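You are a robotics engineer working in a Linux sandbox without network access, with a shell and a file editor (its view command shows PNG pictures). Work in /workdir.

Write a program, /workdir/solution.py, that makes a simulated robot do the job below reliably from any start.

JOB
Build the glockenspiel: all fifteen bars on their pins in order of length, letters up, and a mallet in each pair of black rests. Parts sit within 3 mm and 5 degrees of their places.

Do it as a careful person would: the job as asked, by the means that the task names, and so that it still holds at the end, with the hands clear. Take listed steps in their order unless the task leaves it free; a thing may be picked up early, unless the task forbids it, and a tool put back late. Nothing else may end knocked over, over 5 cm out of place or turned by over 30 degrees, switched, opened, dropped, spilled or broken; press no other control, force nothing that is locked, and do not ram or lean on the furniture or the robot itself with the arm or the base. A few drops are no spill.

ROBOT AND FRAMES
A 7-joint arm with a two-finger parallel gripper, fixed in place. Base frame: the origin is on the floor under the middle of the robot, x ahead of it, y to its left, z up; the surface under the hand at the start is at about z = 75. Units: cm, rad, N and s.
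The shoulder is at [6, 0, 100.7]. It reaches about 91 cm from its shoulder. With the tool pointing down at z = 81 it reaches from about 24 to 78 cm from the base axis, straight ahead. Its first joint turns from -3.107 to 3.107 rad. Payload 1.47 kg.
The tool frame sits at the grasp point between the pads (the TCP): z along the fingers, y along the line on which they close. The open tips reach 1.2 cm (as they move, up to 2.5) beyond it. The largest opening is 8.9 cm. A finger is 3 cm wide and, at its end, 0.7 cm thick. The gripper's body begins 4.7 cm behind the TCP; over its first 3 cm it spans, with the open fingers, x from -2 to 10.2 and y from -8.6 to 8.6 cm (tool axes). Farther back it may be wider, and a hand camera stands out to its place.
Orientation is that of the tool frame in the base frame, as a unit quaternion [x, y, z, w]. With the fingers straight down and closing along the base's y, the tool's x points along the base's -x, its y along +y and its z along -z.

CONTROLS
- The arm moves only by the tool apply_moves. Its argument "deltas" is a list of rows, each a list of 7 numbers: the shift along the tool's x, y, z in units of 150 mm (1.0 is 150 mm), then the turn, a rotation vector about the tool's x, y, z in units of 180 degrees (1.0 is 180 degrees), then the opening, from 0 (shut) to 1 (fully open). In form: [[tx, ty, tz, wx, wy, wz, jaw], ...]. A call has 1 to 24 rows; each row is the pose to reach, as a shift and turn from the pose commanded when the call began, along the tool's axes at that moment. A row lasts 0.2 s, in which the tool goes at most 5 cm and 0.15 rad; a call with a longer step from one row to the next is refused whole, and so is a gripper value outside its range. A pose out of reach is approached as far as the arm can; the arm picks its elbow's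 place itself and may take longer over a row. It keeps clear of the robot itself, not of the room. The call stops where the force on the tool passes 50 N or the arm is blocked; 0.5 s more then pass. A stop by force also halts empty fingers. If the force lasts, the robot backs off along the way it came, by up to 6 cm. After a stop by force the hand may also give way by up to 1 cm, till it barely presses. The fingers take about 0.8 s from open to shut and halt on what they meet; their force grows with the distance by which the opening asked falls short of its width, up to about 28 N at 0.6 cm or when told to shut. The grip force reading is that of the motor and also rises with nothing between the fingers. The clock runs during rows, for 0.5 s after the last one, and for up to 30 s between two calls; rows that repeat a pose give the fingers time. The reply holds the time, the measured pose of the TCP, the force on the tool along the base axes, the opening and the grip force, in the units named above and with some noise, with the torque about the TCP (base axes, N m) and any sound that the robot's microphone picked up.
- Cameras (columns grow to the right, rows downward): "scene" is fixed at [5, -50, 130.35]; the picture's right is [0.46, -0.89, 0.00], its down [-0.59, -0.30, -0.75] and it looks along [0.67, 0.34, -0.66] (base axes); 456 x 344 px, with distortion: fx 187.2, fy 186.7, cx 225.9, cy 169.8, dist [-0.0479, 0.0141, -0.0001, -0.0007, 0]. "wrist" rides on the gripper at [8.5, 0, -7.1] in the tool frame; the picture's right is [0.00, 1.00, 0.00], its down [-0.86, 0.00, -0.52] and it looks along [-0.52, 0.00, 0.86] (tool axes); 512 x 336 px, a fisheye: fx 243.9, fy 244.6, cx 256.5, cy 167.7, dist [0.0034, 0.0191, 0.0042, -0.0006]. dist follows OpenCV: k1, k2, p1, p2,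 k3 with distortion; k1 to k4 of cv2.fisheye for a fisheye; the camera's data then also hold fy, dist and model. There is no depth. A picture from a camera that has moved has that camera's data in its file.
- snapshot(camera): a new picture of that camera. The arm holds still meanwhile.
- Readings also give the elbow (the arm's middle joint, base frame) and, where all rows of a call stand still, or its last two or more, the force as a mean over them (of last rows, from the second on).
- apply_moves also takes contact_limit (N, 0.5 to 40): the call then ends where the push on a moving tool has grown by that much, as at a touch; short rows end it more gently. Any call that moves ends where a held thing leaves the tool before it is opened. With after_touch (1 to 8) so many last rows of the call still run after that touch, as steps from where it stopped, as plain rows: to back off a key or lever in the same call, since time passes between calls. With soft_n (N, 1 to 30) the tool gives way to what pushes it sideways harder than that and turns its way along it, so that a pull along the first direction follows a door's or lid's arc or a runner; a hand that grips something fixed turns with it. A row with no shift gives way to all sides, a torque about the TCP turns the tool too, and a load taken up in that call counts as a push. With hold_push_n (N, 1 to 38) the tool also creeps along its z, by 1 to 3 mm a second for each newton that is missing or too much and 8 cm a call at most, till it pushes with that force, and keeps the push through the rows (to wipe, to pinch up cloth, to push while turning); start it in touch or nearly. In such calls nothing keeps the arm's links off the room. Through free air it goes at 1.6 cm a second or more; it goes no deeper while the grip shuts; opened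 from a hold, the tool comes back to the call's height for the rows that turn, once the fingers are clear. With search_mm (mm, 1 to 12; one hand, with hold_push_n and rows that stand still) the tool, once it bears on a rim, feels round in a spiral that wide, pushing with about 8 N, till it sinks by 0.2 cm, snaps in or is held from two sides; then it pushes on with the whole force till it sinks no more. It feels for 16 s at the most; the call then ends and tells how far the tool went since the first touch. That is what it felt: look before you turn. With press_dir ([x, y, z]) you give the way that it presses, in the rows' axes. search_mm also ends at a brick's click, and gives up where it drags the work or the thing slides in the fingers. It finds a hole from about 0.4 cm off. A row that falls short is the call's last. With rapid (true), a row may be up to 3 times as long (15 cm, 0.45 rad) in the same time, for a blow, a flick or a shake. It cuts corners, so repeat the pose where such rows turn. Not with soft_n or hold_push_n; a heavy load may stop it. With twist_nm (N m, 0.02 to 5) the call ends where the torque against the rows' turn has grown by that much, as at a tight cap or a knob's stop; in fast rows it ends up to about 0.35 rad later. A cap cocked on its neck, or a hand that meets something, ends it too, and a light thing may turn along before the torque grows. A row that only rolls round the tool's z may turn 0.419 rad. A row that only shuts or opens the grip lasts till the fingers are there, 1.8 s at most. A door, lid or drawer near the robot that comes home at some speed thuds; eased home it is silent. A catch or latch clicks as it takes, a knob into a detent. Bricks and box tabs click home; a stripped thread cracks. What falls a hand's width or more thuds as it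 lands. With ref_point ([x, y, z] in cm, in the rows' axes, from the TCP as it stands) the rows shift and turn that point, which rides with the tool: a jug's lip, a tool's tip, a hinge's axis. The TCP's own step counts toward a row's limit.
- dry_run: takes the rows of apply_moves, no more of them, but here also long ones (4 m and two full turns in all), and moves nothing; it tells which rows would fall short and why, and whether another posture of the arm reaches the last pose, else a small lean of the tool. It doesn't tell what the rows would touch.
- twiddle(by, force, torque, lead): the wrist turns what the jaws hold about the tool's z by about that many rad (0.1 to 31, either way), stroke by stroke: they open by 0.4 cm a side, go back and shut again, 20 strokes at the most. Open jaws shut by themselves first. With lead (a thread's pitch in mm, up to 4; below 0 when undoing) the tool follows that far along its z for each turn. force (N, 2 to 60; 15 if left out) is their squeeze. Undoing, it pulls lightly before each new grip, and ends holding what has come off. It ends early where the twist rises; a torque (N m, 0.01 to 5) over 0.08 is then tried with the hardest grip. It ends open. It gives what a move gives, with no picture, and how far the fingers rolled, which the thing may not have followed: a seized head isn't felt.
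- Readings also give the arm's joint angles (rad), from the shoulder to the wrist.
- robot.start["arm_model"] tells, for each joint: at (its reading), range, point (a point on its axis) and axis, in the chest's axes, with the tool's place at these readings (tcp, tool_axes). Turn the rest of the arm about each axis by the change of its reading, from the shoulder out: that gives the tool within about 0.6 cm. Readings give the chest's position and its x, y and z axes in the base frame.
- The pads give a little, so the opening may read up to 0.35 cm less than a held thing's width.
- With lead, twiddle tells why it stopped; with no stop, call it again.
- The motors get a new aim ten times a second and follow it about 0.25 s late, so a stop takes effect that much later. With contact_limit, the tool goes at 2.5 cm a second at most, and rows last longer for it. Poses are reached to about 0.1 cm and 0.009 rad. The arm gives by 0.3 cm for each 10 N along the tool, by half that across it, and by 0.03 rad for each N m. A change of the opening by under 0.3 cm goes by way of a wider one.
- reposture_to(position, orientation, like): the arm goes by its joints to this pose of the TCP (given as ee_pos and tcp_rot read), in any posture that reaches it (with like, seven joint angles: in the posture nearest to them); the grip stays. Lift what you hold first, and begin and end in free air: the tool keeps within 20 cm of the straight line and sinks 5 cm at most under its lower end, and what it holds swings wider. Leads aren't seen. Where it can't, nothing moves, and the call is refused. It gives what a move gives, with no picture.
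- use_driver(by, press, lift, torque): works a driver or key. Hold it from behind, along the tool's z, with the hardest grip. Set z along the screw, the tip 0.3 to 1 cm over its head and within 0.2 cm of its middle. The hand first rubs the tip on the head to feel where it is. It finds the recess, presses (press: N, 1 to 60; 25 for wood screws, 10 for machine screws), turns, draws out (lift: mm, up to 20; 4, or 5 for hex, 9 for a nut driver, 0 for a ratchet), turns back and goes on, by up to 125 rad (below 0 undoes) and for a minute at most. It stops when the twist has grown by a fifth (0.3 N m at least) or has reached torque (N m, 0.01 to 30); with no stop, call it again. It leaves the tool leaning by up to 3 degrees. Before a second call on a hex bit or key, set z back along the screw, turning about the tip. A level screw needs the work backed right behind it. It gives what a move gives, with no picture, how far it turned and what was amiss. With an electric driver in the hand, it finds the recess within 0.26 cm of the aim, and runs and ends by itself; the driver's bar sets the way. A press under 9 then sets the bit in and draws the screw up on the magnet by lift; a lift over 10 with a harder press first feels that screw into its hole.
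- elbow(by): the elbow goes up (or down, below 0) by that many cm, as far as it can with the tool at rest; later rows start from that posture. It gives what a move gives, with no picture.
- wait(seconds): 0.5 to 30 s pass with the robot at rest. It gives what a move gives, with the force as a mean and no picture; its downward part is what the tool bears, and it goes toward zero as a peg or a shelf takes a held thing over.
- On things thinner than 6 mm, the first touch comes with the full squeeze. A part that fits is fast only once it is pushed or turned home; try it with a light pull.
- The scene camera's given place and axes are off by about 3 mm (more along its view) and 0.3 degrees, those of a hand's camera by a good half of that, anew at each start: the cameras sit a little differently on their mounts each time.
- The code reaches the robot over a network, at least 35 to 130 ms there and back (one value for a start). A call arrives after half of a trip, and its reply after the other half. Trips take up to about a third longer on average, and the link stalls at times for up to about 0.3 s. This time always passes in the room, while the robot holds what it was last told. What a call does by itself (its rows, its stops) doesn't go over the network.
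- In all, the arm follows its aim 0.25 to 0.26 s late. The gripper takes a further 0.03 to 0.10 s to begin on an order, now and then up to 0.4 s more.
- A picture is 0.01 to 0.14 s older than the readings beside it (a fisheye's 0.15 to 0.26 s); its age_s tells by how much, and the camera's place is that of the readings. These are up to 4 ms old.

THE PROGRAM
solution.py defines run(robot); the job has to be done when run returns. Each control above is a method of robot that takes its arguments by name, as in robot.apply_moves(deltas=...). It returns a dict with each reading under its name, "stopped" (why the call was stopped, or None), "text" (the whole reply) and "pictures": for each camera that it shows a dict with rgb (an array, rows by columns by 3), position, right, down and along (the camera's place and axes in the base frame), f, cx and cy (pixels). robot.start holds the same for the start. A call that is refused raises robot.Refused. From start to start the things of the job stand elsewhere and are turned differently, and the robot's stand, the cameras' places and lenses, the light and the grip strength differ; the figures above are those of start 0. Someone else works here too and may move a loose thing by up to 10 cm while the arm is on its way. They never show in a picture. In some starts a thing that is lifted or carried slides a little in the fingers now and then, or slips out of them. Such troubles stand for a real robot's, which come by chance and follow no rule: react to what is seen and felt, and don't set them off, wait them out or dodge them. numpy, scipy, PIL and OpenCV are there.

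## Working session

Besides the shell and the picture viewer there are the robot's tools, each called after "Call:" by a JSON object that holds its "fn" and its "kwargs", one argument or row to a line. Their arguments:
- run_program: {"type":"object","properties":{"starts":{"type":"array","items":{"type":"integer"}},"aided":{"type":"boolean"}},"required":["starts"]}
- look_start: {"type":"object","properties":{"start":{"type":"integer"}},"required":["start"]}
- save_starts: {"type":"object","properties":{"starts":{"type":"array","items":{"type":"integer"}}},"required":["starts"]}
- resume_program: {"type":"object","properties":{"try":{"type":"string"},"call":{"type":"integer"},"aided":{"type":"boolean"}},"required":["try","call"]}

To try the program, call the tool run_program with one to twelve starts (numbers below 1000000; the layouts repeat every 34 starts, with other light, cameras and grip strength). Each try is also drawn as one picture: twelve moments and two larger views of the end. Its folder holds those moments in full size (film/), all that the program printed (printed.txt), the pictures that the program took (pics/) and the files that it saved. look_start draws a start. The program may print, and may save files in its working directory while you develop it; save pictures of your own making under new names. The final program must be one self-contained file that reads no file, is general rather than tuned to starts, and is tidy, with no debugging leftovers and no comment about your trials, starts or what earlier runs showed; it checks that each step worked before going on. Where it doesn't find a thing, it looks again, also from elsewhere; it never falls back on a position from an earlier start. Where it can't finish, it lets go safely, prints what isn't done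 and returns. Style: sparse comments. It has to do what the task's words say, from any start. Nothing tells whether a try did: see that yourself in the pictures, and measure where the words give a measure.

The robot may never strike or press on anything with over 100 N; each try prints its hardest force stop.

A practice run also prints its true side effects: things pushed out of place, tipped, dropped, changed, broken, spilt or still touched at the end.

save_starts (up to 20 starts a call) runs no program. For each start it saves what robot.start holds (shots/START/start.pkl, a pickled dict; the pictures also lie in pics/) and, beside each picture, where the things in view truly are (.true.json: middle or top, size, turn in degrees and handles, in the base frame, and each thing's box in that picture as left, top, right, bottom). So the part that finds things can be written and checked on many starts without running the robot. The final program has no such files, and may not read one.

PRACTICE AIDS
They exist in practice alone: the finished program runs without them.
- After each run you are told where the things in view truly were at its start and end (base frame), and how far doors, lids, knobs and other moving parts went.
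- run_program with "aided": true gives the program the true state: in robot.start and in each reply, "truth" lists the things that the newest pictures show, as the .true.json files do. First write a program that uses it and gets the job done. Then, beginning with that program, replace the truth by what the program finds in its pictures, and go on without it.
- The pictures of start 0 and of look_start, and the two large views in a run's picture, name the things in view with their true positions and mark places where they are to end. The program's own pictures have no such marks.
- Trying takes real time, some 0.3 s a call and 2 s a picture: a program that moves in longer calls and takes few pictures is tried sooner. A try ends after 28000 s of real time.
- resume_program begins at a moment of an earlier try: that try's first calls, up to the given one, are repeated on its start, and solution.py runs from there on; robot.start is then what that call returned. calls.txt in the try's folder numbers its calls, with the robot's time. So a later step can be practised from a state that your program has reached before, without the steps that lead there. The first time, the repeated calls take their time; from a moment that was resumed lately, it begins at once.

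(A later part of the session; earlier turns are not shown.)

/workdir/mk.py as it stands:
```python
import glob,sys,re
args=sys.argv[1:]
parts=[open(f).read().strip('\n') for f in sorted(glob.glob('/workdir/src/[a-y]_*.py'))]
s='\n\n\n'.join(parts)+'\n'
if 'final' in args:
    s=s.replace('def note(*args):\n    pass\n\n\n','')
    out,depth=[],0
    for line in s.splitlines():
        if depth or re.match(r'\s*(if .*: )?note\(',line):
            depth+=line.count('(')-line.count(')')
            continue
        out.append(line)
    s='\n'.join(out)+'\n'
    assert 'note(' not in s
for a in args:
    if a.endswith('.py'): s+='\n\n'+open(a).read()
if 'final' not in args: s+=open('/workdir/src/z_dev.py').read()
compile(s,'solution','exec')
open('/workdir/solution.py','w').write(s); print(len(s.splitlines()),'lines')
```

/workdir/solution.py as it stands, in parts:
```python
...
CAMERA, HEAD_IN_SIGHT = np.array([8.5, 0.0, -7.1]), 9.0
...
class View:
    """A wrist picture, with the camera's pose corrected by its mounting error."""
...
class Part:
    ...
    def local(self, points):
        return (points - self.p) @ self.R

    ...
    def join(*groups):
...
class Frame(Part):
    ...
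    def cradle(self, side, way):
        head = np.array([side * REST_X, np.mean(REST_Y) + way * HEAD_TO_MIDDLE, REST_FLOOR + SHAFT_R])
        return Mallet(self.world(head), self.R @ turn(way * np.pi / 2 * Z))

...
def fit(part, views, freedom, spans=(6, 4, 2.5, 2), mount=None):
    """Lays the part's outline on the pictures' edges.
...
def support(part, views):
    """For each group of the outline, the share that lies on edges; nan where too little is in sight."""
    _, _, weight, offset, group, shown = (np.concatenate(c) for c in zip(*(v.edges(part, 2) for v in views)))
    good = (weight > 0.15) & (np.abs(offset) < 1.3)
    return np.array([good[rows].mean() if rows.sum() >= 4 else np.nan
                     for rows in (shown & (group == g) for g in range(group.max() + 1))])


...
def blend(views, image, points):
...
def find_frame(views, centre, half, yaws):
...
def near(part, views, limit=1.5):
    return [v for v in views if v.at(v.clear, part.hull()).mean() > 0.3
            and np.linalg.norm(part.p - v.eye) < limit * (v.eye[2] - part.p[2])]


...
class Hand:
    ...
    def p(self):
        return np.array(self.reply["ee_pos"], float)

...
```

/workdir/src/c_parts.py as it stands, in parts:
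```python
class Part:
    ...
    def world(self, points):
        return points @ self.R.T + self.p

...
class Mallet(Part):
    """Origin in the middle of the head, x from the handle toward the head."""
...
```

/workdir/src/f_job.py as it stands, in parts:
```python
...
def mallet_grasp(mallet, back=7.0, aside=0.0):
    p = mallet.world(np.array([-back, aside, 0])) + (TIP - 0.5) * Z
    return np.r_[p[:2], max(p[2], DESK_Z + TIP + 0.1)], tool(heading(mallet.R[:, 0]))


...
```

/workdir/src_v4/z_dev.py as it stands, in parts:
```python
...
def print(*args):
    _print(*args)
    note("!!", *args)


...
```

```bash
cd /workdir && sed -i 's/\btrial\b/guess/g' src/c_parts.py && python mk.py final && sed -n 318,335p solution.py && cp solution.py final_v4.py.txt && cp src/*.py src_v4/ && ls runs/032_start60 runs/032_start60/pics | head -20
```

```text
1279 lines
    freedom: how far the part may plausibly be off in shift, turn (own axes) and note.
    With mount given, the camera's mounting error is fitted too, in place.
    """
    freedom = np.r_[freedom, np.zeros(6) if mount is None else [0.3] * 3 + [0.006] * 3]
    free = np.flatnonzero(freedom)
    step = np.r_[np.zeros(7), np.zeros(6) if mount is None else mount]

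    def misfit(step, found):
        guess, errors = part.moved(step), []
        for view, (pixels, normal, *_) in zip(views, found):
            if mount is not None:
                view.remount(step[7:])
            points = guess.world(guess.outline(guess.local(view.eye))[0])
            errors.append(((view.project(points) - pixels) * normal).sum(axis=1))
        return np.concatenate(errors)

    for span in spans:
        found = [view.edges(part.moved(step), span) for view in views]
runs/032_start60:
calls.txt
film
film.png
log.pkl
notes.txt
pics
printed.txt
solution.py

runs/032_start60/pics:
000_scene.json
000_scene.png
000_wrist.json
000_wrist.png
005_wrist.json
005_wrist.png
007_wrist.json
007_wrist.png
010_wrist.json
```

Call:
{"fn": "run_program", "kwargs": {
  "starts": [62,63,64,65,66,67,68,69,70,72,73,74]
}}

```text
start 62: the program ran to its end; ended at 434 s after 265 calls; force stops 0; side effects: none; picture: runs/033_start62/film.png
truly, at the start (base frame, cm): glockenspiel frame middle [35.8, 28.0, 78.5], turned -90.0 degrees; chime bar middle [34.1, 3.0, 77.2], turned -93.0 degrees; chime bar middle [34.1, 63.2, 77.2], turned -88.0 degrees; chime bar middle [34.1, -12.3, 77.2], turned -90.0 degrees; chime bar middle [34.1, 53.0, 77.2], turned -92.0 degrees; chime bar middle [34.1, -2.1, 77.2], turned -87.0 degrees; chime bar middle [34.1, 68.3, 77.2], turned -89.0 degrees; chime bar middle [34.1, -7.2, 77.2], turned -91.0 degrees; chime bar middle [34.1, 58.1, 77.2], turned -93.0 degrees; chime bar middle [48.6, -7.2, 77.2], turned -88.0 degrees; chime bar middle [48.6, 68.3, 77.2], turned -90.0 degrees; chime bar middle [48.6, -2.1, 77.2], turned -92.0 degrees; chime bar middle [48.6, 53.0, 77.2], turned -87.0 degrees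; chime bar middle [48.6, -12.3, 77.2], turned -89.0 degrees; chime bar middle [48.6, 63.2, 77.2], turned -91.0 degrees; chime bar middle [48.6, 3.0, 77.2], turned -93.0 degrees
truly, at the end (base frame, cm): glockenspiel frame middle [35.8, 28.0, 78.5], turned -90.0 degrees; chime bar middle [36.3, 45.2, 79.8], turned -90.0 degrees; chime bar middle [36.3, 42.8, 79.8], turned -90.0 degrees; chime bar middle [36.3, 40.2, 79.8], turned -89.0 degrees; chime bar middle [36.4, 37.8, 79.8], turned -91.0 degrees; chime bar middle [36.4, 35.3, 79.8], turned -90.0 degrees; chime bar middle [36.4, 32.9, 79.8], turned -90.0 degrees; chime bar middle [36.4, 30.5, 79.8], turned -90.0 degrees; chime bar middle [36.3, 28.0, 79.8], turned -90.0 degrees; chime bar middle [36.4, 25.6, 79.8], turned -90.0 degrees; chime bar middle [36.4, 23.1, 79.8], turned -90.0 degrees; chime bar middle [36.4, 20.6, 79.8], turned -91.0 degrees; chime bar middle [36.4, 18.2, 79.8], turned -91.0 degrees; chime bar middle [36.4, 15.8, 79.8], turned -90.0 degrees; chime bar middle [36.3, 13.3, 79.8], turned -90.0 degrees; chime bar middle [36.4, 10.9, 79.8], turned -90.0 degrees
The glockenspiel is built.

start 63: the program ran to its end; ended at 434 s after 263 calls; force stops 0; side effects: none; picture: runs/033_start63/film.png
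truly, at the start (base frame, cm): glockenspiel frame middle [35.8, 28.0, 78.5], turned -90.0 degrees; chime bar middle [34.1, 3.0, 77.2], turned -93.0 degrees; chime bar middle [34.1, 63.2, 77.2], turned -88.0 degrees; chime bar middle [34.1, -12.3, 77.2], turned -90.0 degrees; chime bar middle [34.1, 53.0, 77.2], turned -92.0 degrees; chime bar middle [34.1, -2.1, 77.2], turned -87.0 degrees; chime bar middle [34.1, 68.3, 77.2], turned -89.0 degrees; chime bar middle [34.1, -7.2, 77.2], turned -91.0 degrees; chime bar middle [34.1, 58.1, 77.2], turned -93.0 degrees; chime bar middle [48.6, -7.2, 77.2], turned -88.0 degrees; chime bar middle [48.6, 68.3, 77.2], turned -90.0 degrees; chime bar middle [48.6, -2.1, 77.2], turned -92.0 degrees; chime bar middle [48.6, 53.0, 77.2], turned -87.0 degrees; chime bar middle [48.6, -12.3, 77.2], turned -89.0 degrees; chime bar middle [48.6, 63.2, 77.2], turned -91.0 degrees; chime bar middle [48.6, 3.0, 77.2], turned -93.0 degrees
truly, at the end (base frame, cm): glockenspiel frame middle [35.8, 28.0, 78.5], turned -90.0 degrees; chime bar middle [36.4, 45.1, 79.8], turned -90.0 degrees; chime bar middle [36.3, 42.7, 79.8], turned -90.0 degrees; chime bar middle [36.3, 40.2, 79.8], turned -90.0 degrees; chime bar middle [36.3, 37.9, 79.8], turned -90.0 degrees; chime bar middle [36.4, 35.3, 79.8], turned -90.0 degrees; chime bar middle [36.3, 33.0, 79.8], turned -90.0 degrees; chime bar middle [36.4, 30.4, 79.8], turned -90.0 degrees; chime bar middle [36.3, 28.1, 79.8], turned -90.0 degrees; chime bar middle [36.3, 25.6, 79.8], turned -90.0 degrees; chime bar middle [36.3, 23.1, 79.8], turned -90.0 degrees; chime bar middle [36.4, 20.7, 79.8], turned -90.0 degrees; chime bar middle [36.4, 18.1, 79.8], turned -90.0 degrees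; chime bar middle [36.4, 15.8, 79.8], turned -91.0 degrees; chime bar middle [36.3, 13.3, 79.8], turned -90.0 degrees; chime bar middle [36.4, 10.8, 79.8], turned -90.0 degrees
The glockenspiel is built.

start 64: the program ran to its end; ended at 468 s after 285 calls; force stops 0; side effects: none; picture: runs/033_start64/film.png
truly, at the start (base frame, cm): glockenspiel frame middle [35.8, 28.0, 78.5], turned -90.0 degrees; chime bar middle [34.1, 3.0, 77.2], turned -93.0 degrees; chime bar middle [34.1, 63.2, 77.2], turned -88.0 degrees; chime bar middle [34.1, -12.3, 77.2], turned -90.0 degrees; chime bar middle [34.1, 53.0, 77.2], turned -92.0 degrees; chime bar middle [34.1, -2.1, 77.2], turned -87.0 degrees; chime bar middle [34.1, 68.3, 77.2], turned -89.0 degrees; chime bar middle [34.1, -7.2, 77.2], turned -91.0 degrees; chime bar middle [34.1, 58.1, 77.2], turned -93.0 degrees; chime bar middle [48.6, -7.2, 77.2], turned -88.0 degrees; chime bar middle [48.6, 68.3, 77.2], turned -90.0 degrees; chime bar middle [48.6, -2.1, 77.2], turned -92.0 degrees; chime bar middle [48.6, 53.0, 77.2], turned -87.0 degrees; chime bar middle [48.6, -12.3, 77.2], turned -89.0 degrees; chime bar middle [48.6, 63.2, 77.2], turned -91.0 degrees; chime bar middle [48.6, 3.0, 77.2], turned -93.0 degrees
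truly, at the end (base frame, cm): glockenspiel frame middle [35.8, 28.0, 78.5], turned -90.0 degrees; chime bar middle [36.3, 45.2, 79.8], turned -90.0 degrees; chime bar middle [36.3, 42.7, 79.8], turned -90.0 degrees; chime bar middle [36.3, 40.2, 79.8], turned -90.0 degrees; chime bar middle [36.4, 37.7, 79.8], turned -90.0 degrees; chime bar middle [36.4, 35.3, 79.8], turned -90.0 degrees; chime bar middle [36.4, 32.8, 79.8], turned -90.0 degrees; chime bar middle [36.4, 30.4, 79.8], turned -90.0 degrees; chime bar middle [36.4, 27.9, 79.8], turned -90.0 degrees; chime bar middle [36.3, 25.5, 79.8], turned -90.0 degrees; chime bar middle [36.4, 23.1, 79.8], turned -90.0 degrees; chime bar middle [36.4, 20.7, 79.8], turned -90.0 degrees; chime bar middle [36.4, 18.2, 79.8], turned -89.0 degrees; chime bar middle [36.4, 15.7, 79.8], turned -90.0 degrees; chime bar middle [36.4, 13.3, 79.8], turned -90.0 degrees; chime bar middle [36.4, 10.9, 79.8], turned -90.0 degrees
Setback: stopped in row 7: the held thing left the tool; the commanded pose is now the measured one
The glockenspiel is built.

start 65: the program ran to its end; ended at 537 s after 328 calls; force stops 0; side effects: none; picture: runs/033_start65/film.png
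truly, at the start (base frame, cm): glockenspiel frame middle [35.8, 28.0, 78.5], turned -90.0 degrees; chime bar middle [34.1, 3.0, 77.2], turned -93.0 degrees; chime bar middle [34.1, 63.2, 77.2], turned -88.0 degrees; chime bar middle [34.1, -12.3, 77.2], turned -90.0 degrees; chime bar middle [34.1, 53.0, 77.2], turned -92.0 degrees; chime bar middle [34.1, -2.1, 77.2], turned -87.0 degrees; chime bar middle [34.1, 68.3, 77.2], turned -89.0 degrees; chime bar middle [34.1, -7.2, 77.2], turned -91.0 degrees; chime bar middle [34.1, 58.1, 77.2], turned -93.0 degrees; chime bar middle [48.6, -7.2, 77.2], turned -88.0 degrees; chime bar middle [48.6, 68.3, 77.2], turned -90.0 degrees; chime bar middle [48.6, -2.1, 77.2], turned -92.0 degrees; chime bar middle [48.6, 53.0, 77.2], turned -87.0 degrees; chime bar middle [48.6, -12.3, 77.2], turned -89.0 degrees; chime bar middle [48.6, 63.2, 77.2], turned -91.0 degrees; chime bar middle [48.6, 3.0, 77.2], turned -93.0 degrees
truly, at the end (base frame, cm): glockenspiel frame middle [35.8, 28.0, 78.5], turned -90.0 degrees; chime bar middle [36.3, 45.1, 79.8], turned -90.0 degrees; chime bar middle [36.4, 42.7, 79.8], turned -89.0 degrees; chime bar middle [36.3, 40.2, 79.8], turned -90.0 degrees; chime bar middle [36.3, 37.8, 79.8], turned -90.0 degrees; chime bar middle [36.3, 35.3, 79.8], turned -90.0 degrees; chime bar middle [36.4, 33.0, 79.8], turned -90.0 degrees; chime bar middle [36.3, 30.4, 79.8], turned -89.0 degrees; chime bar middle [36.3, 28.0, 79.8], turned -90.0 degrees; chime bar middle [36.3, 25.6, 79.8], turned -90.0 degrees; chime bar middle [36.3, 23.1, 79.8], turned -91.0 degrees; chime bar middle [36.4, 20.6, 79.8], turned -90.0 degrees; chime bar middle [36.3, 18.2, 79.8], turned -90.0 degrees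; chime bar middle [36.4, 15.7, 79.8], turned -90.0 degrees; chime bar middle [36.3, 13.3, 79.8], turned -90.0 degrees; chime bar middle [36.3, 10.8, 79.8], turned -90.0 degrees
Setback: stopped in row 7: the held thing left the tool; the commanded pose is now the measured one
Setback: stopped in row 10: the held thing left the tool; the commanded pose is now the measured one
Setback: stopped in row 7: the held thing left the tool; the commanded pose is now the measured one
The glockenspiel is built.

start 66: the program ran to its end; ended at 442 s after 258 calls; force stops 0; side effects: none; picture: runs/033_start66/film.png
truly, at the start (base frame, cm): glockenspiel frame middle [35.8, 28.0, 78.5], turned -90.0 degrees; chime bar middle [34.1, 3.0, 77.2], turned -93.0 degrees; chime bar middle [34.1, 63.2, 77.2], turned -88.0 degrees; chime bar middle [34.1, -12.3, 77.2], turned -90.0 degrees; chime bar middle [34.1, 53.0, 77.2], turned -92.0 degrees; chime bar middle [34.1, -2.1, 77.2], turned -87.0 degrees; chime bar middle [34.1, 68.3, 77.2], turned -89.0 degrees; chime bar middle [34.1, -7.2, 77.2], turned -91.0 degrees; chime bar middle [34.1, 58.1, 77.2], turned -93.0 degrees; chime bar middle [48.6, -7.2, 77.2], turned -88.0 degrees; chime bar middle [48.6, 68.3, 77.2], turned -90.0 degrees; chime bar middle [48.6, -2.1, 77.2], turned -92.0 degrees; chime bar middle [48.6, 53.0, 77.2], turned -87.0 degrees; chime bar middle [48.6, -12.3, 77.2], turned -89.0 degrees; chime bar middle [48.6, 63.2, 77.2], turned -91.0 degrees; chime bar middle [48.6, 3.0, 77.2], turned -93.0 degrees
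truly, at the end (base frame, cm): glockenspiel frame middle [35.8, 28.0, 78.5], turned -90.0 degrees; chime bar middle [36.2, 45.1, 79.8], turned -90.0 degrees; chime bar middle [36.3, 42.7, 79.8], turned -90.0 degrees; chime bar middle [36.3, 40.2, 79.8], turned -90.0 degrees; chime bar middle [36.3, 37.8, 79.8], turned -90.0 degrees; chime bar middle [36.3, 35.4, 79.8], turned -90.0 degrees; chime bar middle [36.4, 32.9, 79.8], turned -90.0 degrees; chime bar middle [36.3, 30.5, 79.8], turned -90.0 degrees; chime bar middle [36.3, 28.0, 79.8], turned -90.0 degrees; chime bar middle [36.4, 25.6, 79.8], turned -90.0 degrees; chime bar middle [36.3, 23.1, 79.8], turned -91.0 degrees; chime bar middle [36.3, 20.6, 79.8], turned -90.0 degrees; chime bar middle [36.4, 18.2, 79.8], turned -90.0 degrees; chime bar middle [36.3, 15.7, 79.8], turned -90.0 degrees; chime bar middle [36.3, 13.3, 79.8], turned -91.0 degrees; chime bar middle [36.3, 10.8, 79.8], turned -90.0 degrees
The glockenspiel is built.

start 67: the program ran to its end; ended at 438 s after 258 calls; force stops 0; side effects: none; picture: runs/033_start67/film.png
truly, at the start (base frame, cm): glockenspiel frame middle [35.8, 28.0, 78.5], turned -90.0 degrees; chime bar middle [34.1, 3.0, 77.2], turned -93.0 degrees; chime bar middle [34.1, 63.2, 77.2], turned -88.0 degrees; chime bar middle [34.1, -12.3, 77.2], turned -90.0 degrees; chime bar middle [34.1, 53.0, 77.2], turned -92.0 degrees; chime bar middle [34.1, -2.1, 77.2], turned -87.0 degrees; chime bar middle [34.1, 68.3, 77.2], turned -89.0 degrees; chime bar middle [34.1, -7.2, 77.2], turned -91.0 degrees; chime bar middle [34.1, 58.1, 77.2], turned -93.0 degrees; chime bar middle [48.6, -7.2, 77.2], turned -88.0 degrees; chime bar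 middle [48.6, 68.3, 77.2], turned -90.0 degrees; chime bar middle [48.6, -2.1, 77.2], turned -92.0 degrees; chime bar middle [48.6, 53.0, 77.2], turned -87.0 degrees; chime bar middle [48.6, -12.3, 77.2], turned -89.0 degrees; chime bar middle [48.6, 63.2, 77.2], turned -91.0 degrees; chime bar middle [48.6, 3.0, 77.2], turned -93.0 degrees
truly, at the end (base frame, cm): glockenspiel frame middle [35.8, 28.0, 78.5], turned -90.0 degrees; chime bar middle [36.3, 45.2, 79.8], turned -90.0 degrees; chime bar middle [36.3, 42.7, 79.8], turned -90.0 degrees; chime bar middle [36.4, 40.2, 79.8], turned -90.0 degrees; chime bar middle [36.3, 37.9, 79.8], turned -90.0 degrees; chime bar middle [36.3, 35.4, 79.8], turned -90.0 degrees; chime bar middle [36.4, 32.9, 79.8], turned -90.0 degrees; chime bar middle [36.4, 30.4, 79.8], turned -90.0 degrees; chime bar middle [36.3, 28.0, 79.8], turned -90.0 degrees; chime bar middle [36.4, 25.6, 79.8], turned -90.0 degrees; chime bar middle [36.4, 23.2, 79.8], turned -90.0 degrees; chime bar middle [36.4, 20.7, 79.8], turned -90.0 degrees; chime bar middle [36.3, 18.2, 79.8], turned -90.0 degrees; chime bar middle [36.4, 15.7, 79.8], turned -91.0 degrees; chime bar middle [36.3, 13.3, 79.8], turned -91.0 degrees; chime bar middle [36.4, 10.9, 79.8], turned -90.0 degrees
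The glockenspiel is built.

start 68: the program ran to its end; ended at 403 s after 246 calls; force stops 0; side effects: none; picture: runs/033_start68/film.png
truly, at the start (base frame, cm): glockenspiel frame middle [45.8, 18.0, 78.5], turned -90.0 degrees; chime bar middle [44.1, -7.0, 77.2], turned -93.0 degrees; chime bar middle [44.1, 53.2, 77.2], turned -88.0 degrees; chime bar middle [44.1, -22.3, 77.2], turned -90.0 degrees; chime bar middle [44.1, 43.0, 77.2], turned -92.0 degrees; chime bar middle [44.1, -12.1, 77.2], turned -87.0 degrees; chime bar middle [44.1, 58.3, 77.2], turned -89.0 degrees; chime bar middle [44.1, -17.2, 77.2], turned -91.0 degrees; chime bar middle [44.1, 48.1, 77.2], turned -93.0 degrees; chime bar middle [58.6, -17.2, 77.2], turned -88.0 degrees; chime bar middle [58.6, 58.3, 77.2], turned -90.0 degrees; chime bar middle [58.6, -12.1, 77.2], turned -92.0 degrees; chime bar middle [58.6, 43.0, 77.2], turned -87.0 degrees; chime bar middle [58.6, -22.3, 77.2], turned -89.0 degrees; chime bar middle [58.6, 53.2, 77.2], turned -91.0 degrees; chime bar middle [58.6, -7.0, 77.2], turned -93.0 degrees
truly, at the end (base frame, cm): glockenspiel frame middle [45.8, 18.0, 78.5], turned -90.0 degrees; chime bar middle [46.3, 35.2, 79.8], turned -90.0 degrees; chime bar middle [46.4, 32.7, 79.8], turned -90.0 degrees; chime bar middle [46.4, 30.2, 79.8], turned -90.0 degrees; chime bar middle [46.4, 27.8, 79.8], turned -90.0 degrees; chime bar middle [46.3, 25.4, 79.8], turned -90.0 degrees; chime bar middle [46.4, 22.9, 79.8], turned -90.0 degrees; chime bar middle [46.4, 20.4, 79.8], turned -90.0 degrees; chime bar middle [46.3, 18.0, 79.8], turned -90.0 degrees; chime bar middle [46.4, 15.6, 79.8], turned -90.0 degrees; chime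 bar middle [46.4, 13.1, 79.8], turned -90.0 degrees; chime bar middle [46.4, 10.7, 79.8], turned -90.0 degrees; chime bar middle [46.4, 8.2, 79.8], turned -90.0 degrees; chime bar middle [46.4, 5.7, 79.8], turned -91.0 degrees; chime bar middle [46.4, 3.2, 79.8], turned -90.0 degrees; chime bar middle [46.3, 0.8, 79.8], turned -90.0 degrees
The glockenspiel is built.

start 69: the program ran to its end; ended at 388 s after 240 calls; force stops 0; side effects: none; picture: runs/033_start69/film.png
truly, at the start (base frame, cm): glockenspiel frame middle [41.8, 29.8, 78.5], turned -45.0 degrees; chime bar middle [58.2, 10.9, 77.2], turned -48.0 degrees; chime bar middle [15.7, 53.5, 77.2], turned -43.0 degrees; chime bar middle [69.0, 0.0, 77.2], turned -45.0 degrees; chime bar middle [22.9, 46.3, 77.2], turned -47.0 degrees; chime bar middle [61.8, 7.2, 77.2], turned -42.0 degrees; chime bar middle [12.1, 57.1, 77.2], turned -44.0 degrees; chime bar middle [65.4, 3.6, 77.2], turned -46.0 degrees; chime bar middle [19.3, 49.9, 77.2], turned -48.0 degrees; chime bar middle [75.7, 13.9, 77.2], turned -43.0 degrees; chime bar middle [22.4, 67.3, 77.2], turned -45.0 degrees; chime bar middle [72.1, 17.5, 77.2], turned -47.0 degrees; chime bar middle [33.2, 56.5, 77.2], turned -42.0 degrees; chime bar middle [79.3, 10.3, 77.2], turned -44.0 degrees; chime bar middle [26.0, 63.7, 77.2], turned -46.0 degrees; chime bar middle [68.5, 21.1, 77.2], turned -48.0 degrees
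truly, at the end (base frame, cm): glockenspiel frame middle [41.8, 29.8, 78.5], turned -45.0 degrees; chime bar middle [30.0, 42.2, 79.8], turned -45.0 degrees; chime bar middle [31.8, 40.5, 79.8], turned -45.0 degrees; chime bar middle [33.5, 38.7, 79.8], turned -45.0 degrees; chime bar middle [35.3, 37.0, 79.8], turned -45.0 degrees; chime bar middle [36.9, 35.4, 79.8], turned -45.0 degrees; chime bar middle [38.7, 33.5, 79.8], turned -45.0 degrees; chime bar middle [40.5, 31.8, 79.8], turned -45.0 degrees; chime bar middle [42.2, 30.1, 79.8], turned -45.0 degrees; chime bar middle [43.9, 28.4, 79.8], turned -45.0 degrees; chime bar middle [45.6, 26.6, 79.8], turned -45.0 degrees; chime bar middle [47.4, 24.9, 79.8], turned -46.0 degrees; chime bar middle [49.1, 23.2, 79.8], turned -45.0 degrees; chime bar middle [50.9, 21.5, 79.8], turned -45.0 degrees; chime bar middle [52.6, 19.6, 79.8], turned -45.0 degrees; chime bar middle [54.3, 18.0, 79.8], turned -45.0 degrees
The glockenspiel is built.

start 70: the program ran to its end; ended at 652 s after 388 calls; force stops 0; side effects: none; picture: runs/033_start70/film.png
truly, at the start (base frame, cm): glockenspiel frame middle [35.8, 33.0, 78.5], turned -90.0 degrees; chime bar middle [34.1, 8.0, 77.2], turned -93.0 degrees; chime bar middle [34.1, 68.2, 77.2], turned -88.0 degrees; chime bar middle [34.1, -7.3, 77.2], turned -90.0 degrees; chime bar middle [34.1, 58.0, 77.2], turned -92.0 degrees; chime bar middle [34.1, 2.9, 77.2], turned -87.0 degrees; chime bar middle [34.1, 73.3, 77.2], turned -89.0 degrees; chime bar middle [34.1, -2.2, 77.2], turned -91.0 degrees; chime bar middle [34.1, 63.1, 77.2], turned -93.0 degrees; chime bar middle [48.6, -2.2, 77.2], turned -88.0 degrees; chime bar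 middle [48.6, 73.3, 77.2], turned -90.0 degrees; chime bar middle [48.6, 2.9, 77.2], turned -92.0 degrees; chime bar middle [48.6, 58.0, 77.2], turned -87.0 degrees; chime bar middle [48.6, -7.3, 77.2], turned -89.0 degrees; chime bar middle [48.6, 68.2, 77.2], turned -91.0 degrees; chime bar middle [48.6, 8.0, 77.2], turned -93.0 degrees
truly, at the end (base frame, cm): glockenspiel frame middle [35.8, 33.0, 78.5], turned -90.0 degrees; chime bar middle [36.3, 50.1, 79.8], turned -90.0 degrees; chime bar middle [36.2, 47.7, 79.8], turned -90.0 degrees; chime bar middle [36.4, 45.3, 79.8], turned -90.0 degrees; chime bar middle [36.3, 42.8, 79.8], turned -90.0 degrees; chime bar middle [36.3, 40.3, 79.8], turned -90.0 degrees; chime bar middle [36.3, 37.9, 79.8], turned -89.0 degrees; chime bar middle [36.3, 35.4, 79.8], turned -90.0 degrees; chime bar middle [36.3, 32.9, 79.8], turned -90.0 degrees; chime bar middle [36.4, 30.5, 79.8], turned -91.0 degrees; chime bar middle [36.4, 28.1, 79.8], turned -90.0 degrees; chime bar middle [36.4, 25.6, 79.8], turned -89.0 degrees; chime bar middle [36.2, 23.2, 79.8], turned -90.0 degrees; chime bar middle [36.4, 20.8, 79.8], turned -90.0 degrees; chime bar middle [36.4, 18.3, 79.8], turned -89.0 degrees; chime bar middle [36.3, 15.8, 79.8], turned -90.0 degrees
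Setback: stopped in row 11: the held thing left the tool; the commanded pose is now the measured one
The glockenspiel is built.

start 72: the program ran to its end; ended at 441 s after 267 calls; force stops 0; side effects: none; picture: runs/033_start72/film.png
truly, at the start (base frame, cm): glockenspiel frame middle [35.8, 18.0, 78.5], turned -90.0 degrees; chime bar middle [34.1, -7.0, 77.2], turned -93.0 degrees; chime bar middle [34.1, 53.2, 77.2], turned -88.0 degrees; chime bar middle [34.1, -22.3, 77.2], turned -90.0 degrees; chime bar middle [34.1, 43.0, 77.2], turned -92.0 degrees; chime bar middle [34.1, -12.1, 77.2], turned -87.0 degrees; chime bar middle [34.1, 58.3, 77.2], turned -89.0 degrees; chime bar middle [34.1, -17.2, 77.2], turned -91.0 degrees; chime bar middle [34.1, 48.1, 77.2], turned -93.0 degrees; chime bar middle [48.6, -17.2, 77.2], turned -88.0 degrees; chime bar middle [48.6, 58.3, 77.2], turned -90.0 degrees; chime bar middle [48.6, -12.1, 77.2], turned -92.0 degrees; chime bar middle [48.6, 43.0, 77.2], turned -87.0 degrees; chime bar middle [48.6, -22.3, 77.2], turned -89.0 degrees; chime bar middle [48.6, 53.2, 77.2], turned -91.0 degrees; chime bar middle [48.6, -7.0, 77.2], turned -93.0 degrees
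truly, at the end (base frame, cm): glockenspiel frame middle [35.8, 18.0, 78.5], turned -90.0 degrees; chime bar middle [36.3, 35.1, 79.8], turned -90.0 degrees; chime bar middle [36.3, 32.7, 79.8], turned -89.0 degrees; chime bar middle [36.3, 30.2, 79.8], turned -90.0 degrees; chime bar middle [36.3, 27.8, 79.8], turned -90.0 degrees; chime bar middle [36.4, 25.4, 79.8], turned -90.0 degrees; chime bar middle [36.4, 22.8, 79.8], turned -90.0 degrees; chime bar middle [36.3, 20.4, 79.8], turned -90.0 degrees; chime bar middle [36.3, 18.0, 79.8], turned -90.0 degrees; chime bar middle [36.4, 15.5, 79.8], turned -89.0 degrees; chime bar middle [36.4, 13.1, 79.8], turned -90.0 degrees; chime bar middle [36.4, 10.6, 79.8], turned -90.0 degrees; chime bar middle [36.4, 8.2, 79.8], turned -90.0 degrees; chime bar middle [36.4, 5.8, 79.8], turned -89.0 degrees; chime bar middle [36.4, 3.2, 79.8], turned -90.0 degrees; chime bar middle [36.4, 0.9, 79.8], turned -90.0 degrees
Setback: stopped in row 7: the held thing left the tool; the commanded pose is now the measured one
The glockenspiel is built.

start 73: the program ran to its end; ended at 405 s after 250 calls; force stops 0; side effects: none; picture: runs/033_start73/film.png
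truly, at the start (base frame, cm): glockenspiel frame middle [35.8, 23.0, 78.5], turned -90.0 degrees; chime bar middle [34.1, -2.0, 77.2], turned -93.0 degrees; chime bar middle [34.1, 58.2, 77.2], turned -88.0 degrees; chime bar middle [34.1, -17.3, 77.2], turned -90.0 degrees; chime bar middle [34.1, 48.0, 77.2], turned -92.0 degrees; chime bar middle [34.1, -7.1, 77.2], turned -87.0 degrees; chime bar middle [34.1, 63.3, 77.2], turned -89.0 degrees; chime bar middle [34.1, -12.2, 77.2], turned -91.0 degrees; chime bar middle [34.1, 53.1, 77.2], turned -93.0 degrees; chime bar middle [48.6, -12.2, 77.2], turned -88.0 degrees; chime bar middle [48.6, 63.3, 77.2], turned -90.0 degrees; chime bar middle [48.6, -7.1, 77.2], turned -92.0 degrees; chime bar middle [48.6, 48.0, 77.2], turned -87.0 degrees; chime bar middle [48.6, -17.3, 77.2], turned -89.0 degrees; chime bar middle [48.6, 58.2, 77.2], turned -91.0 degrees; chime bar middle [48.6, -2.0, 77.2], turned -93.0 degrees
truly, at the end (base frame, cm): glockenspiel frame middle [35.8, 23.0, 78.5], turned -90.0 degrees; chime bar middle [36.3, 40.2, 79.8], turned -90.0 degrees; chime bar middle [36.4, 37.7, 79.8], turned -90.0 degrees; chime bar middle [36.3, 35.2, 79.8], turned -91.0 degrees; chime bar middle [36.4, 32.8, 79.8], turned -90.0 degrees; chime bar middle [36.4, 30.3, 79.8], turned -90.0 degrees; chime bar middle [36.4, 27.9, 79.8], turned -89.0 degrees; chime bar middle [36.4, 25.5, 79.8], turned -90.0 degrees; chime bar middle [36.4, 23.0, 79.8], turned -90.0 degrees; chime bar middle [36.4, 20.6, 79.8], turned -90.0 degrees; chime bar middle [36.4, 18.2, 79.8], turned -90.0 degrees; chime bar middle [36.3, 15.7, 79.8], turned -90.0 degrees; chime bar middle [36.4, 13.1, 79.8], turned -90.0 degrees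; chime bar middle [36.4, 10.7, 79.8], turned -91.0 degrees; chime bar middle [36.3, 8.3, 79.8], turned -91.0 degrees; chime bar middle [36.4, 5.9, 79.8], turned -90.0 degrees
The glockenspiel is built.

start 74: the program ran to its end; ended at 427 s after 257 calls; force stops 0; side effects: none; picture: runs/033_start74/film.png
truly, at the start (base frame, cm): glockenspiel frame middle [35.8, 28.0, 78.5], turned -90.0 degrees; chime bar middle [34.1, 3.0, 77.2], turned -93.0 degrees; chime bar middle [34.1, 63.2, 77.2], turned -88.0 degrees; chime bar middle [34.1, -12.3, 77.2], turned -90.0 degrees; chime bar middle [34.1, 53.0, 77.2], turned -92.0 degrees; chime bar middle [34.1, -2.1, 77.2], turned -87.0 degrees; chime bar middle [34.1, 68.3, 77.2], turned -89.0 degrees; chime bar middle [34.1, -7.2, 77.2], turned -91.0 degrees; chime bar middle [34.1, 58.1, 77.2], turned -93.0 degrees; chime bar middle [48.6, -7.2, 77.2], turned -88.0 degrees; chime bar middle [48.6, 68.3, 77.2], turned -90.0 degrees; chime bar middle [48.6, -2.1, 77.2], turned -92.0 degrees; chime bar middle [48.6, 53.0, 77.2], turned -87.0 degrees; chime bar middle [48.6, -12.3, 77.2], turned -89.0 degrees; chime bar middle [48.6, 63.2, 77.2], turned -91.0 degrees; chime bar middle [48.6, 3.0, 77.2], turned -93.0 degrees
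truly, at the end (base frame, cm): glockenspiel frame middle [35.8, 28.0, 78.5], turned -90.0 degrees; chime bar middle [36.4, 45.1, 79.8], turned -90.0 degrees; chime bar middle [36.3, 42.8, 79.8], turned -90.0 degrees; chime bar middle [36.4, 40.2, 79.8], turned -90.0 degrees; chime bar middle [36.3, 37.8, 79.8], turned -90.0 degrees; chime bar middle [36.3, 35.4, 79.8], turned -90.0 degrees; chime bar middle [36.2, 32.9, 79.8], turned -89.0 degrees; chime bar middle [36.4, 30.4, 79.8], turned -90.0 degrees; chime bar middle [36.3, 28.0, 79.8], turned -90.0 degrees; chime bar middle [36.3, 25.6, 79.8], turned -90.0 degrees; chime bar middle [36.4, 23.1, 79.8], turned -90.0 degrees; chime bar middle [36.4, 20.6, 79.8], turned -90.0 degrees; chime bar middle [36.4, 18.1, 79.8], turned -90.0 degrees; chime bar middle [36.3, 15.8, 79.8], turned -90.0 degrees; chime bar middle [36.4, 13.4, 79.8], turned -90.0 degrees; chime bar middle [36.4, 10.8, 79.8], turned -90.0 degrees
The glockenspiel is built.
```

```bash
cd /workdir && ls runs/033_start70/film; cat > ends.py <<'EOF'
import sys,glob,cv2,numpy as np
ims=[]
for d in sorted(glob.glob(f'/workdir/runs/{sys.argv[1]}_start*'),key=lambda d:int(d.split('start')[-1])):
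    P=sorted(glob.glob(d+'/pics/*_wrist.png'),key=lambda f:int(f.split('/')[-1].split('_')[0]))
    im=cv2.imread(P[-4])[20:240,80:432]; im=cv2.resize(im,None,fx=1.45,fy=1.45,interpolation=cv2.INTER_CUBIC)
    im=np.uint8(np.clip(im*(75/im.mean()),0,255))
    cv2.putText(im,d.split('start')[-1],(5,22),0,.8,(255,255,255),2); ims.append(im)
while len(ims)%3: ims.append(0*ims[0])
cv2.imwrite('/workdir/v/o.png',np.vstack([np.hstack(ims[i:i+3]) for i in range(0,len(ims),3)]))
EOF
python ends.py 033
```

```text
00_0s.png
01_26s.png
02_64s.png
03_89s.png
04_115s.png
05_148s.png
06_212s.png
07_265s.png
08_334s.png
09_418s.png
10_577s.png
11_652s.png
```

View /workdir/v/o.png

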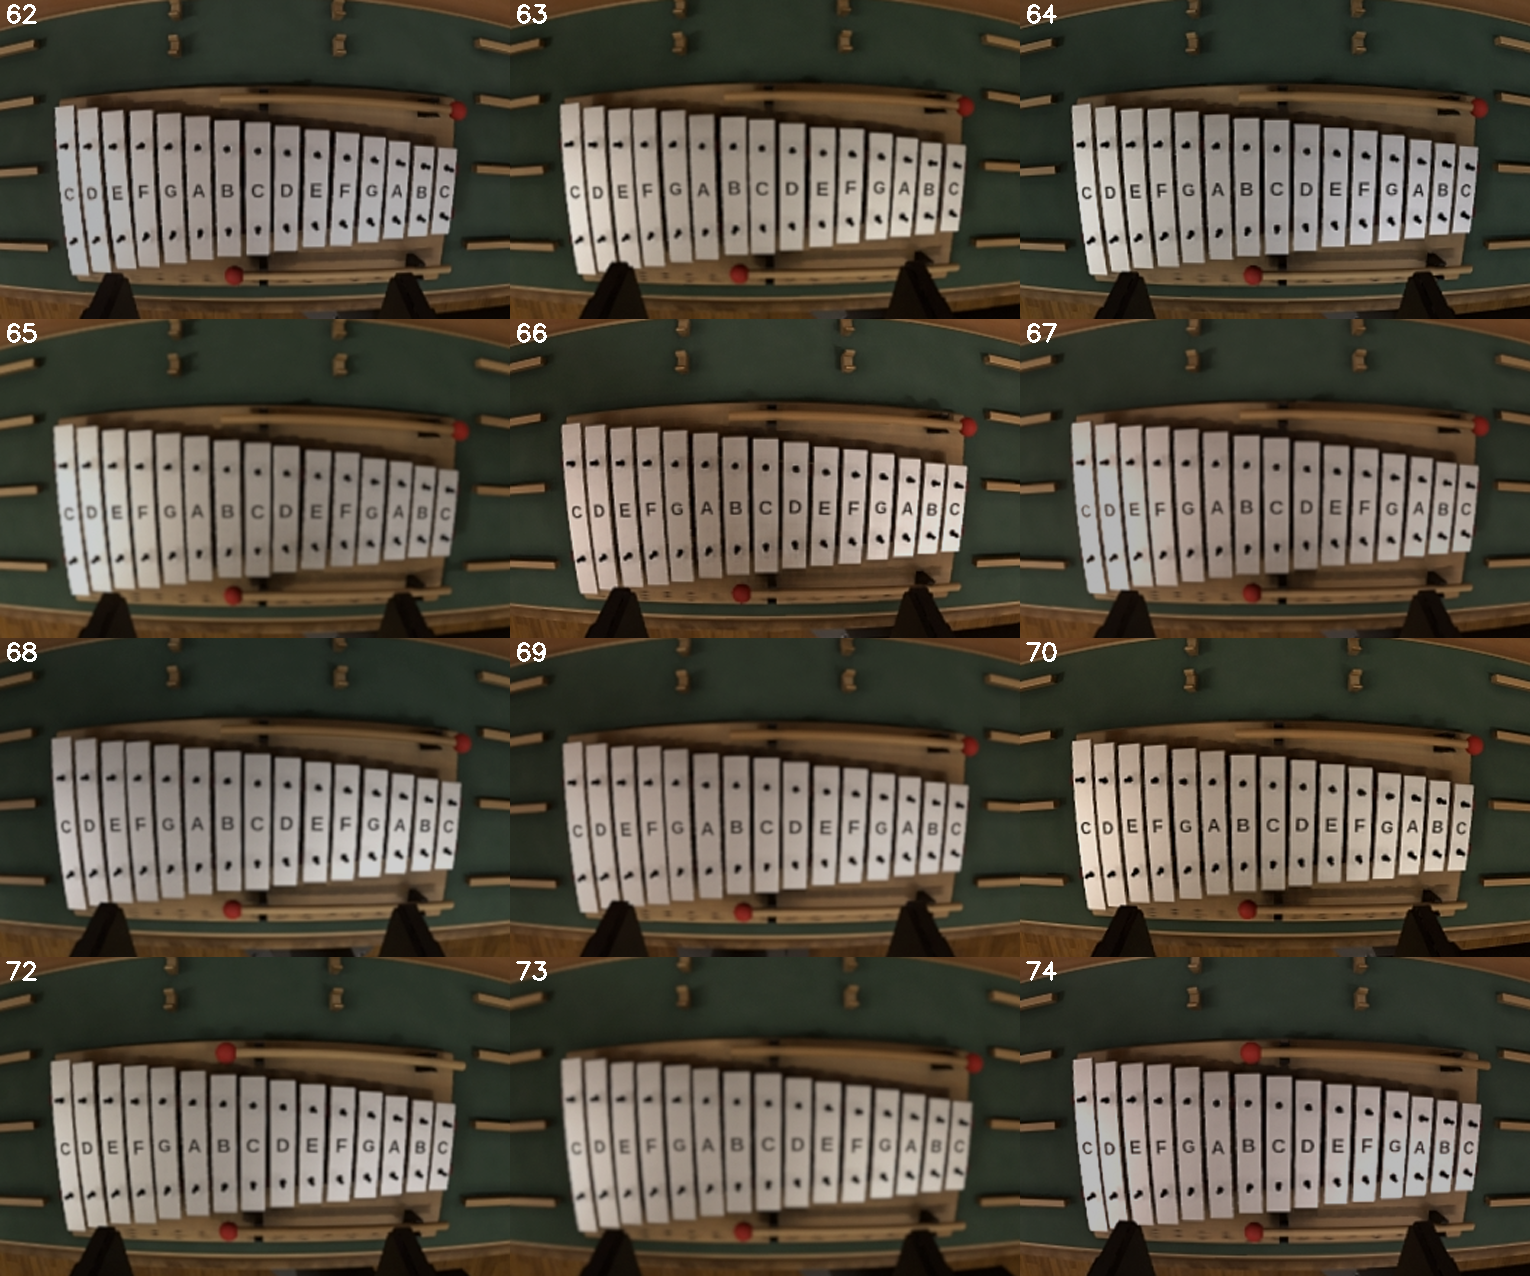

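View /workdir/runs/033_start70/film.png

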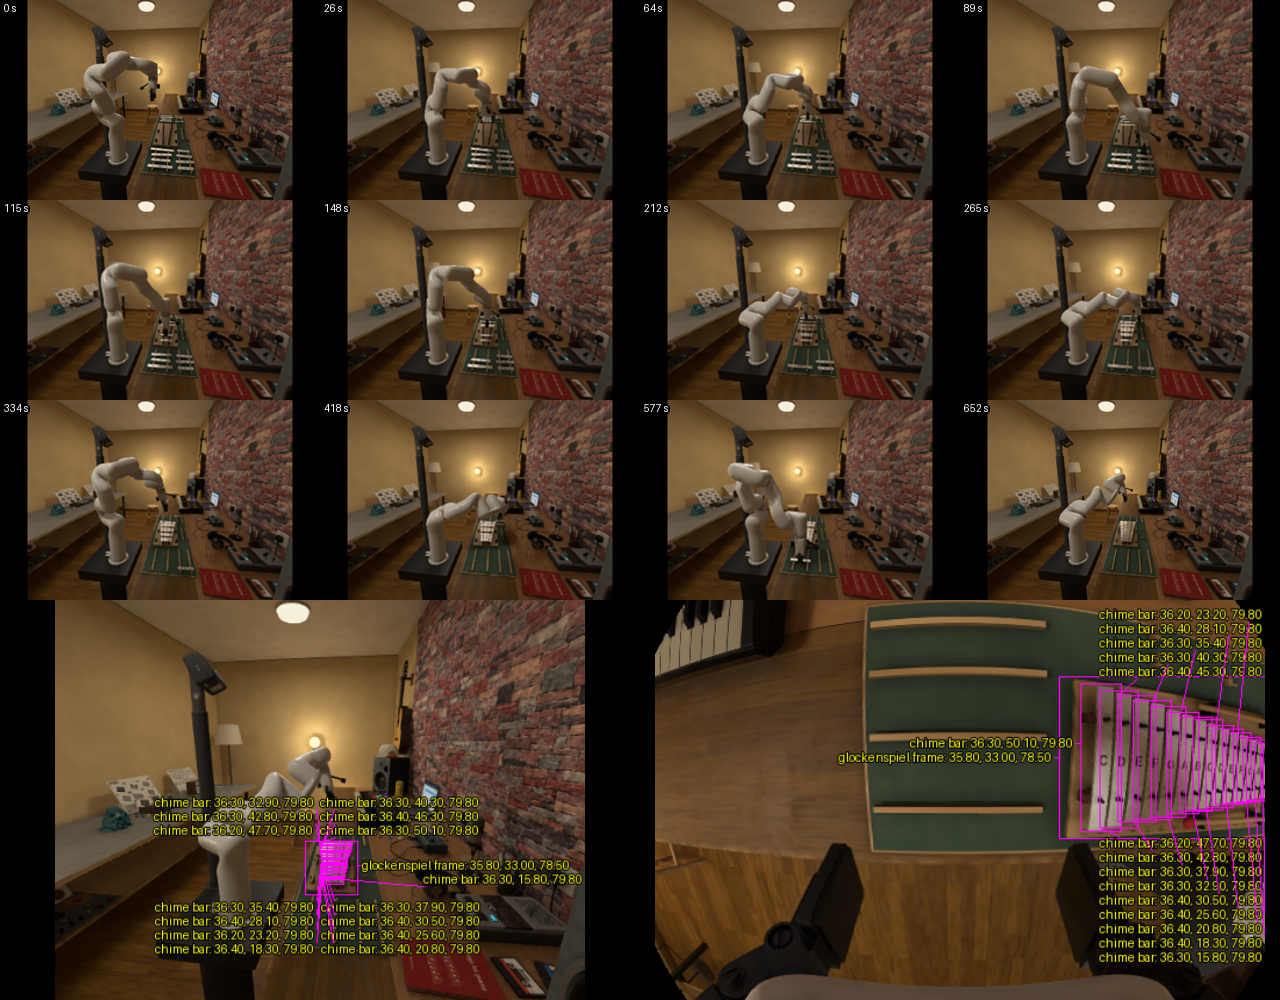

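```bash
cd /workdir && cat runs/033_start70/pics/007_wrist.json | head -c 700; echo; head -12 runs/033_start70/calls.txt; for s in 64 65 70 72; do echo $s; grep -n -i -E "left|stop" runs/033_start$s/calls.txt | grep -v "as much as was asked" | cut -c1-160| head; done
```

```text
{"position": [43.35, 38.62, 111.92], "right": [0.7155, -0.6986, -0.0035], "down": [-0.6775, -0.6951, 0.2406], "along": [-0.1705, -0.1698, -0.9706], "f": 243.9, "cx": 256.5, "cy": 167.7, "fy": 244.6, "dist": [0.0034, 0.0191, 0.0042, -0.0006], "model": "fisheye", "age_s": 0.176}
1 1.3 s apply_moves
2 4.6 s reposture_to
3 7.6 s apply_moves
4 7.7 s snapshot
5 10.7 s apply_moves
6 10.8 s snapshot
7 13.8 s apply_moves
8 13.8 s snapshot
9 17.2 s apply_moves
10 17.3 s snapshot
11 20.7 s apply_moves
12 20.8 s snapshot
64
65
70
72
```

```bash
cd /workdir && cat > meas.py <<'EOF'
import sys,glob,json,cv2,numpy as np
from solution import *
from multiprocessing import Pool
def load(f,mount,opening):
    j=json.load(open(f[:-4]+'.json')); j['rgb']=cv2.imread(f)[...,::-1].copy()
    C=Rotation.from_matrix(np.array([j['right'],j['down'],j['along']]).T).as_matrix()
    T=Rotation.from_matrix(np.array([[0,1,0],[-.857,0,-.516],[-.516,0,.857]]).T).as_matrix()
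    R=C@T.T
    return View(j,np.array(j['position'])-R@CAMERA,R,opening,mount)
def one(d):
    P=sorted(glob.glob(d+'/pics/*_wrist.png'),key=lambda f:int(f.split('/')[-1].split('_')[0]))[1:]
    m=np.zeros(6); V=[load(f,m,8.9) for f in P[:2]]
    fr=fit(find_frame(V,30*X,70,np.radians(np.arange(0,360,4)))[1],V,[1,1,0,0,0,.05,0])
    fr=fit(fr,[load(f,m,8.9) for f in P[2:7]],[1,1,.3,0,0,.1,0],(12,8,6,4,2.5,2),m)
    V=[load(f,m,8.9) for f in P[-7:]]
    fr=fit(fr,V,[.5,.5,0,0,0,.03,0],(4,2.5,2))
    out=d.split('start')[-1]+':'
    for side in (-1,1):
        best=None
        for way in (-1,1):
            pl=fr.cradle(side,way); S=near(pl,V) or V
            ml=fit(pl,S,[.5,.3,.3,0,.03,.03,0]); s=support(ml,S)[0]+blend(S,lambda v:v.red,ml.p[None]+.3*Z)[0]
            if best is None or s>best[0]: best=(s,pl,ml)
        s,pl,ml=best
        out+=f'  head off {np.round(10*pl.local(ml.p),1)} mm, {np.degrees(np.arccos(min(1,pl.R[:,0]@ml.R[:,0]))):.1f} deg (fit {s:.1f})'
    return out
if __name__=='__main__':
    D=sorted(glob.glob(f'/workdir/runs/{sys.argv[1]}_start*'),key=lambda d:int(d.split('start')[-1]))
    with Pool(4) as p: print('\n'.join(p.map(one,D)))
EOF
python meas.py 033
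python - <<'EOF'
import glob,re
for s in (64,65,70,72):
    L=[l.split() for l in open(f'/workdir/runs/033_start{s}/calls.txt')]
    print(s,[(l[0],l[1]) for l in L if l[3]=='reposture_to'],len(L))
EOF
```

```text
62:  head off [-0.5  2.1  0.2] mm, 0.7 deg (fit 1.9)  head off [-0.7 -1.  -0.1] mm, 0.4 deg (fit 2.0)
63:  head off [0.5 1.7 0.7] mm, 1.3 deg (fit 1.9)  head off [-1.2 -0.9  0.3] mm, 0.2 deg (fit 2.0)
64:  head off [-0.8  2.   0.5] mm, 0.8 deg (fit 1.8)  head off [ 0.1 -0.4 -0.5] mm, 0.2 deg (fit 2.0)
65:  head off [-0.2  1.6  1.1] mm, 1.1 deg (fit 1.7)  head off [ 0.2 -0.7  0. ] mm, 0.4 deg (fit 1.9)
66:  head off [0.1 2.  0.8] mm, 0.8 deg (fit 1.9)  head off [-0.4 -0.8 -0.3] mm, 0.3 deg (fit 2.0)
67:  head off [0.1 1.4 1. ] mm, 0.9 deg (fit 1.8)  head off [ 0.1 -0.4 -0.1] mm, 0.3 deg (fit 2.0)
68:  head off [0.2 1.6 0.2] mm, 0.8 deg (fit 1.8)  head off [ 0.5 -0.5  0.7] mm, 0.3 deg (fit 2.0)
69:  head off [-1.5  2.1  1.4] mm, 0.7 deg (fit 1.7)  head off [ 0.5 -0.9  0.8] mm, 0.2 deg (fit 2.0)
70:  head off [0.7 0.4 0.1] mm, 1.3 deg (fit 2.0)  head off [-0.8 -1.  -0.2] mm, 0.7 deg (fit 2.0)
72:  head off [-0.1  2.6  2.8] mm, 0.5 deg (fit 1.6)  head off [-0.   0.   0.5] mm, 0.3 deg (fit 2.0)
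73:  head off [-0.3  2.3  2.2] mm, 0.4 deg (fit 1.6)  head off [ 0.3 -0.8  0.9] mm, 0.1 deg (fit 2.0)
74:  head off [-0.4  1.1  0.1] mm, 1.1 deg (fit 2.0)  head off [ 0.   0.4 -0.1] mm, 1.5 deg (fit 2.0)
64 [('2', '4.5'), ('173', '292.4'), ('189', '312.3')] 285
65 [('2', '4.9'), ('95', '154.9'), ('141', '230.7'), ('157', '252.6'), ('167', '271.4'), ('183', '293.3')] 328
70 [('2', '4.6'), ('190', '325.3'), ('206', '345.5'), ('284', '493.0'), ('318', '551.7')] 388
72 [('2', '5.2'), ('172', '289.6'), ('188', '310.0'), ('263', '436.1')] 267
```

```bash
cd /workdir && python - <<'EOF'
s=open('meas.py').read()
s=s.replace("""        s,pl,ml=best
""","""        s,pl,ml=best
        g=mallet_grasp(pl)[0]+4*Z
        C=[v for v in (load(f,m,4.4) for f in P[-24:-7]) if np.linalg.norm(v.tcp-g)<.6][-1:]
        f2=fit(fr,C,[.1,.1,0,0,0,.003,0],(4,2.5,2)); pl=Mallet(f2.world(fr.local(pl.p)),pl.R)
        ml=fit(pl,C,[.5,.3,.3,0,.03,.03,0]); s=support(ml,C)[0]
""")
open('meas2.py','w').write(s)
EOF
python meas2.py 033
python - <<'EOF'
import glob,cv2,numpy as np
def pics(s): return sorted(glob.glob(f'/workdir/runs/033_start{s}/pics/*_wrist.png'),key=lambda f:int(f.split('/')[-1].split('_')[0]))
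import json
for s in (64,65,70,72):
    print(s,' '.join(f.split('/')[-1][:3] for f in pics(s) if json.load(open(f[:-4]+'.json'))['position'][2]>105))
EOF
```

```text
62:  head off [-0.5  0.5 -3. ] mm, 0.1 deg (fit 1.0)  head off [-1.1 -0.6 -2.6] mm, 0.3 deg (fit 1.0)
63:  head off [ 0.2  0.3 -3.3] mm, 0.3 deg (fit 1.0)  head off [-1.2 -0.5 -2.3] mm, 0.2 deg (fit 1.0)
64:  head off [-0.8  0.3 -3.1] mm, 0.7 deg (fit 1.0)  head off [-0.5 -0.1 -2.4] mm, 0.2 deg (fit 1.0)
65:  head off [-0.5 -0.1 -3.8] mm, 0.4 deg (fit 1.0)  head off [ 0.1 -0.3 -2.1] mm, 0.1 deg (fit 1.0)
66:  head off [ 0.3  0.6 -2.9] mm, 0.2 deg (fit 1.0)  head off [-0.4 -0.5 -2.4] mm, 0.2 deg (fit 1.0)
67:  head off [ 0.  -0.2 -3.6] mm, 0.4 deg (fit 1.0)  head off [ 0.1  0.1 -2.2] mm, 0.0 deg (fit 1.0)
68:  head off [ 0.2 -0.1 -3. ] mm, 0.3 deg (fit 1.0)  head off [ 0.1  0.1 -2.4] mm, 0.2 deg (fit 1.0)
69:  head off [-1.   0.2 -3.2] mm, 0.5 deg (fit 1.0)  head off [ 0.4 -0.2 -2.3] mm, 0.3 deg (fit 1.0)
70:  head off [ 0.6 -0.1 -3.1] mm, 0.5 deg (fit 1.0)  head off [-0.6 -0.1 -2.2] mm, 0.2 deg (fit 1.0)
72:  head off [ 0.4  0.6 -2.8] mm, 0.1 deg (fit 1.0)  head off [ 0.2 -0.5 -2.3] mm, 0.2 deg (fit 1.0)
73:  head off [-0.1  0.4 -3.3] mm, 0.3 deg (fit 1.0)  head off [ 0.4  0.  -1.9] mm, 0.4 deg (fit 1.0)
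74:  head off [-0.4  0.1 -3.3] mm, 0.7 deg (fit 1.0)  head off [ 0.3  0.2 -2.4] mm, 0.1 deg (fit 1.0)
64 000 005 007 022 025 027 029 032 034 036 208 210 212 214 217 219 221 314 316 318 320 322 325 327
65 000 005 007 022 025 027 029 032 034 036 119 122 124 126 128 130 133 172 174 176 179 181 183 185 201 203 205 208 210 212 214 360 362 364 366 368 370 372
70 000 005 007 022 025 027 029 032 034 036 227 229 231 234 236 238 240 293 295 297 299 301 303 305 329 331 333 335 337 339 341 365 367 369 371 373 375 377 423 426 428 430 432 434 436
72 000 005 008 023 025 027 030 032 034 037 208 210 212 214 217 219 221 294 296 298 300 302 306 309
```

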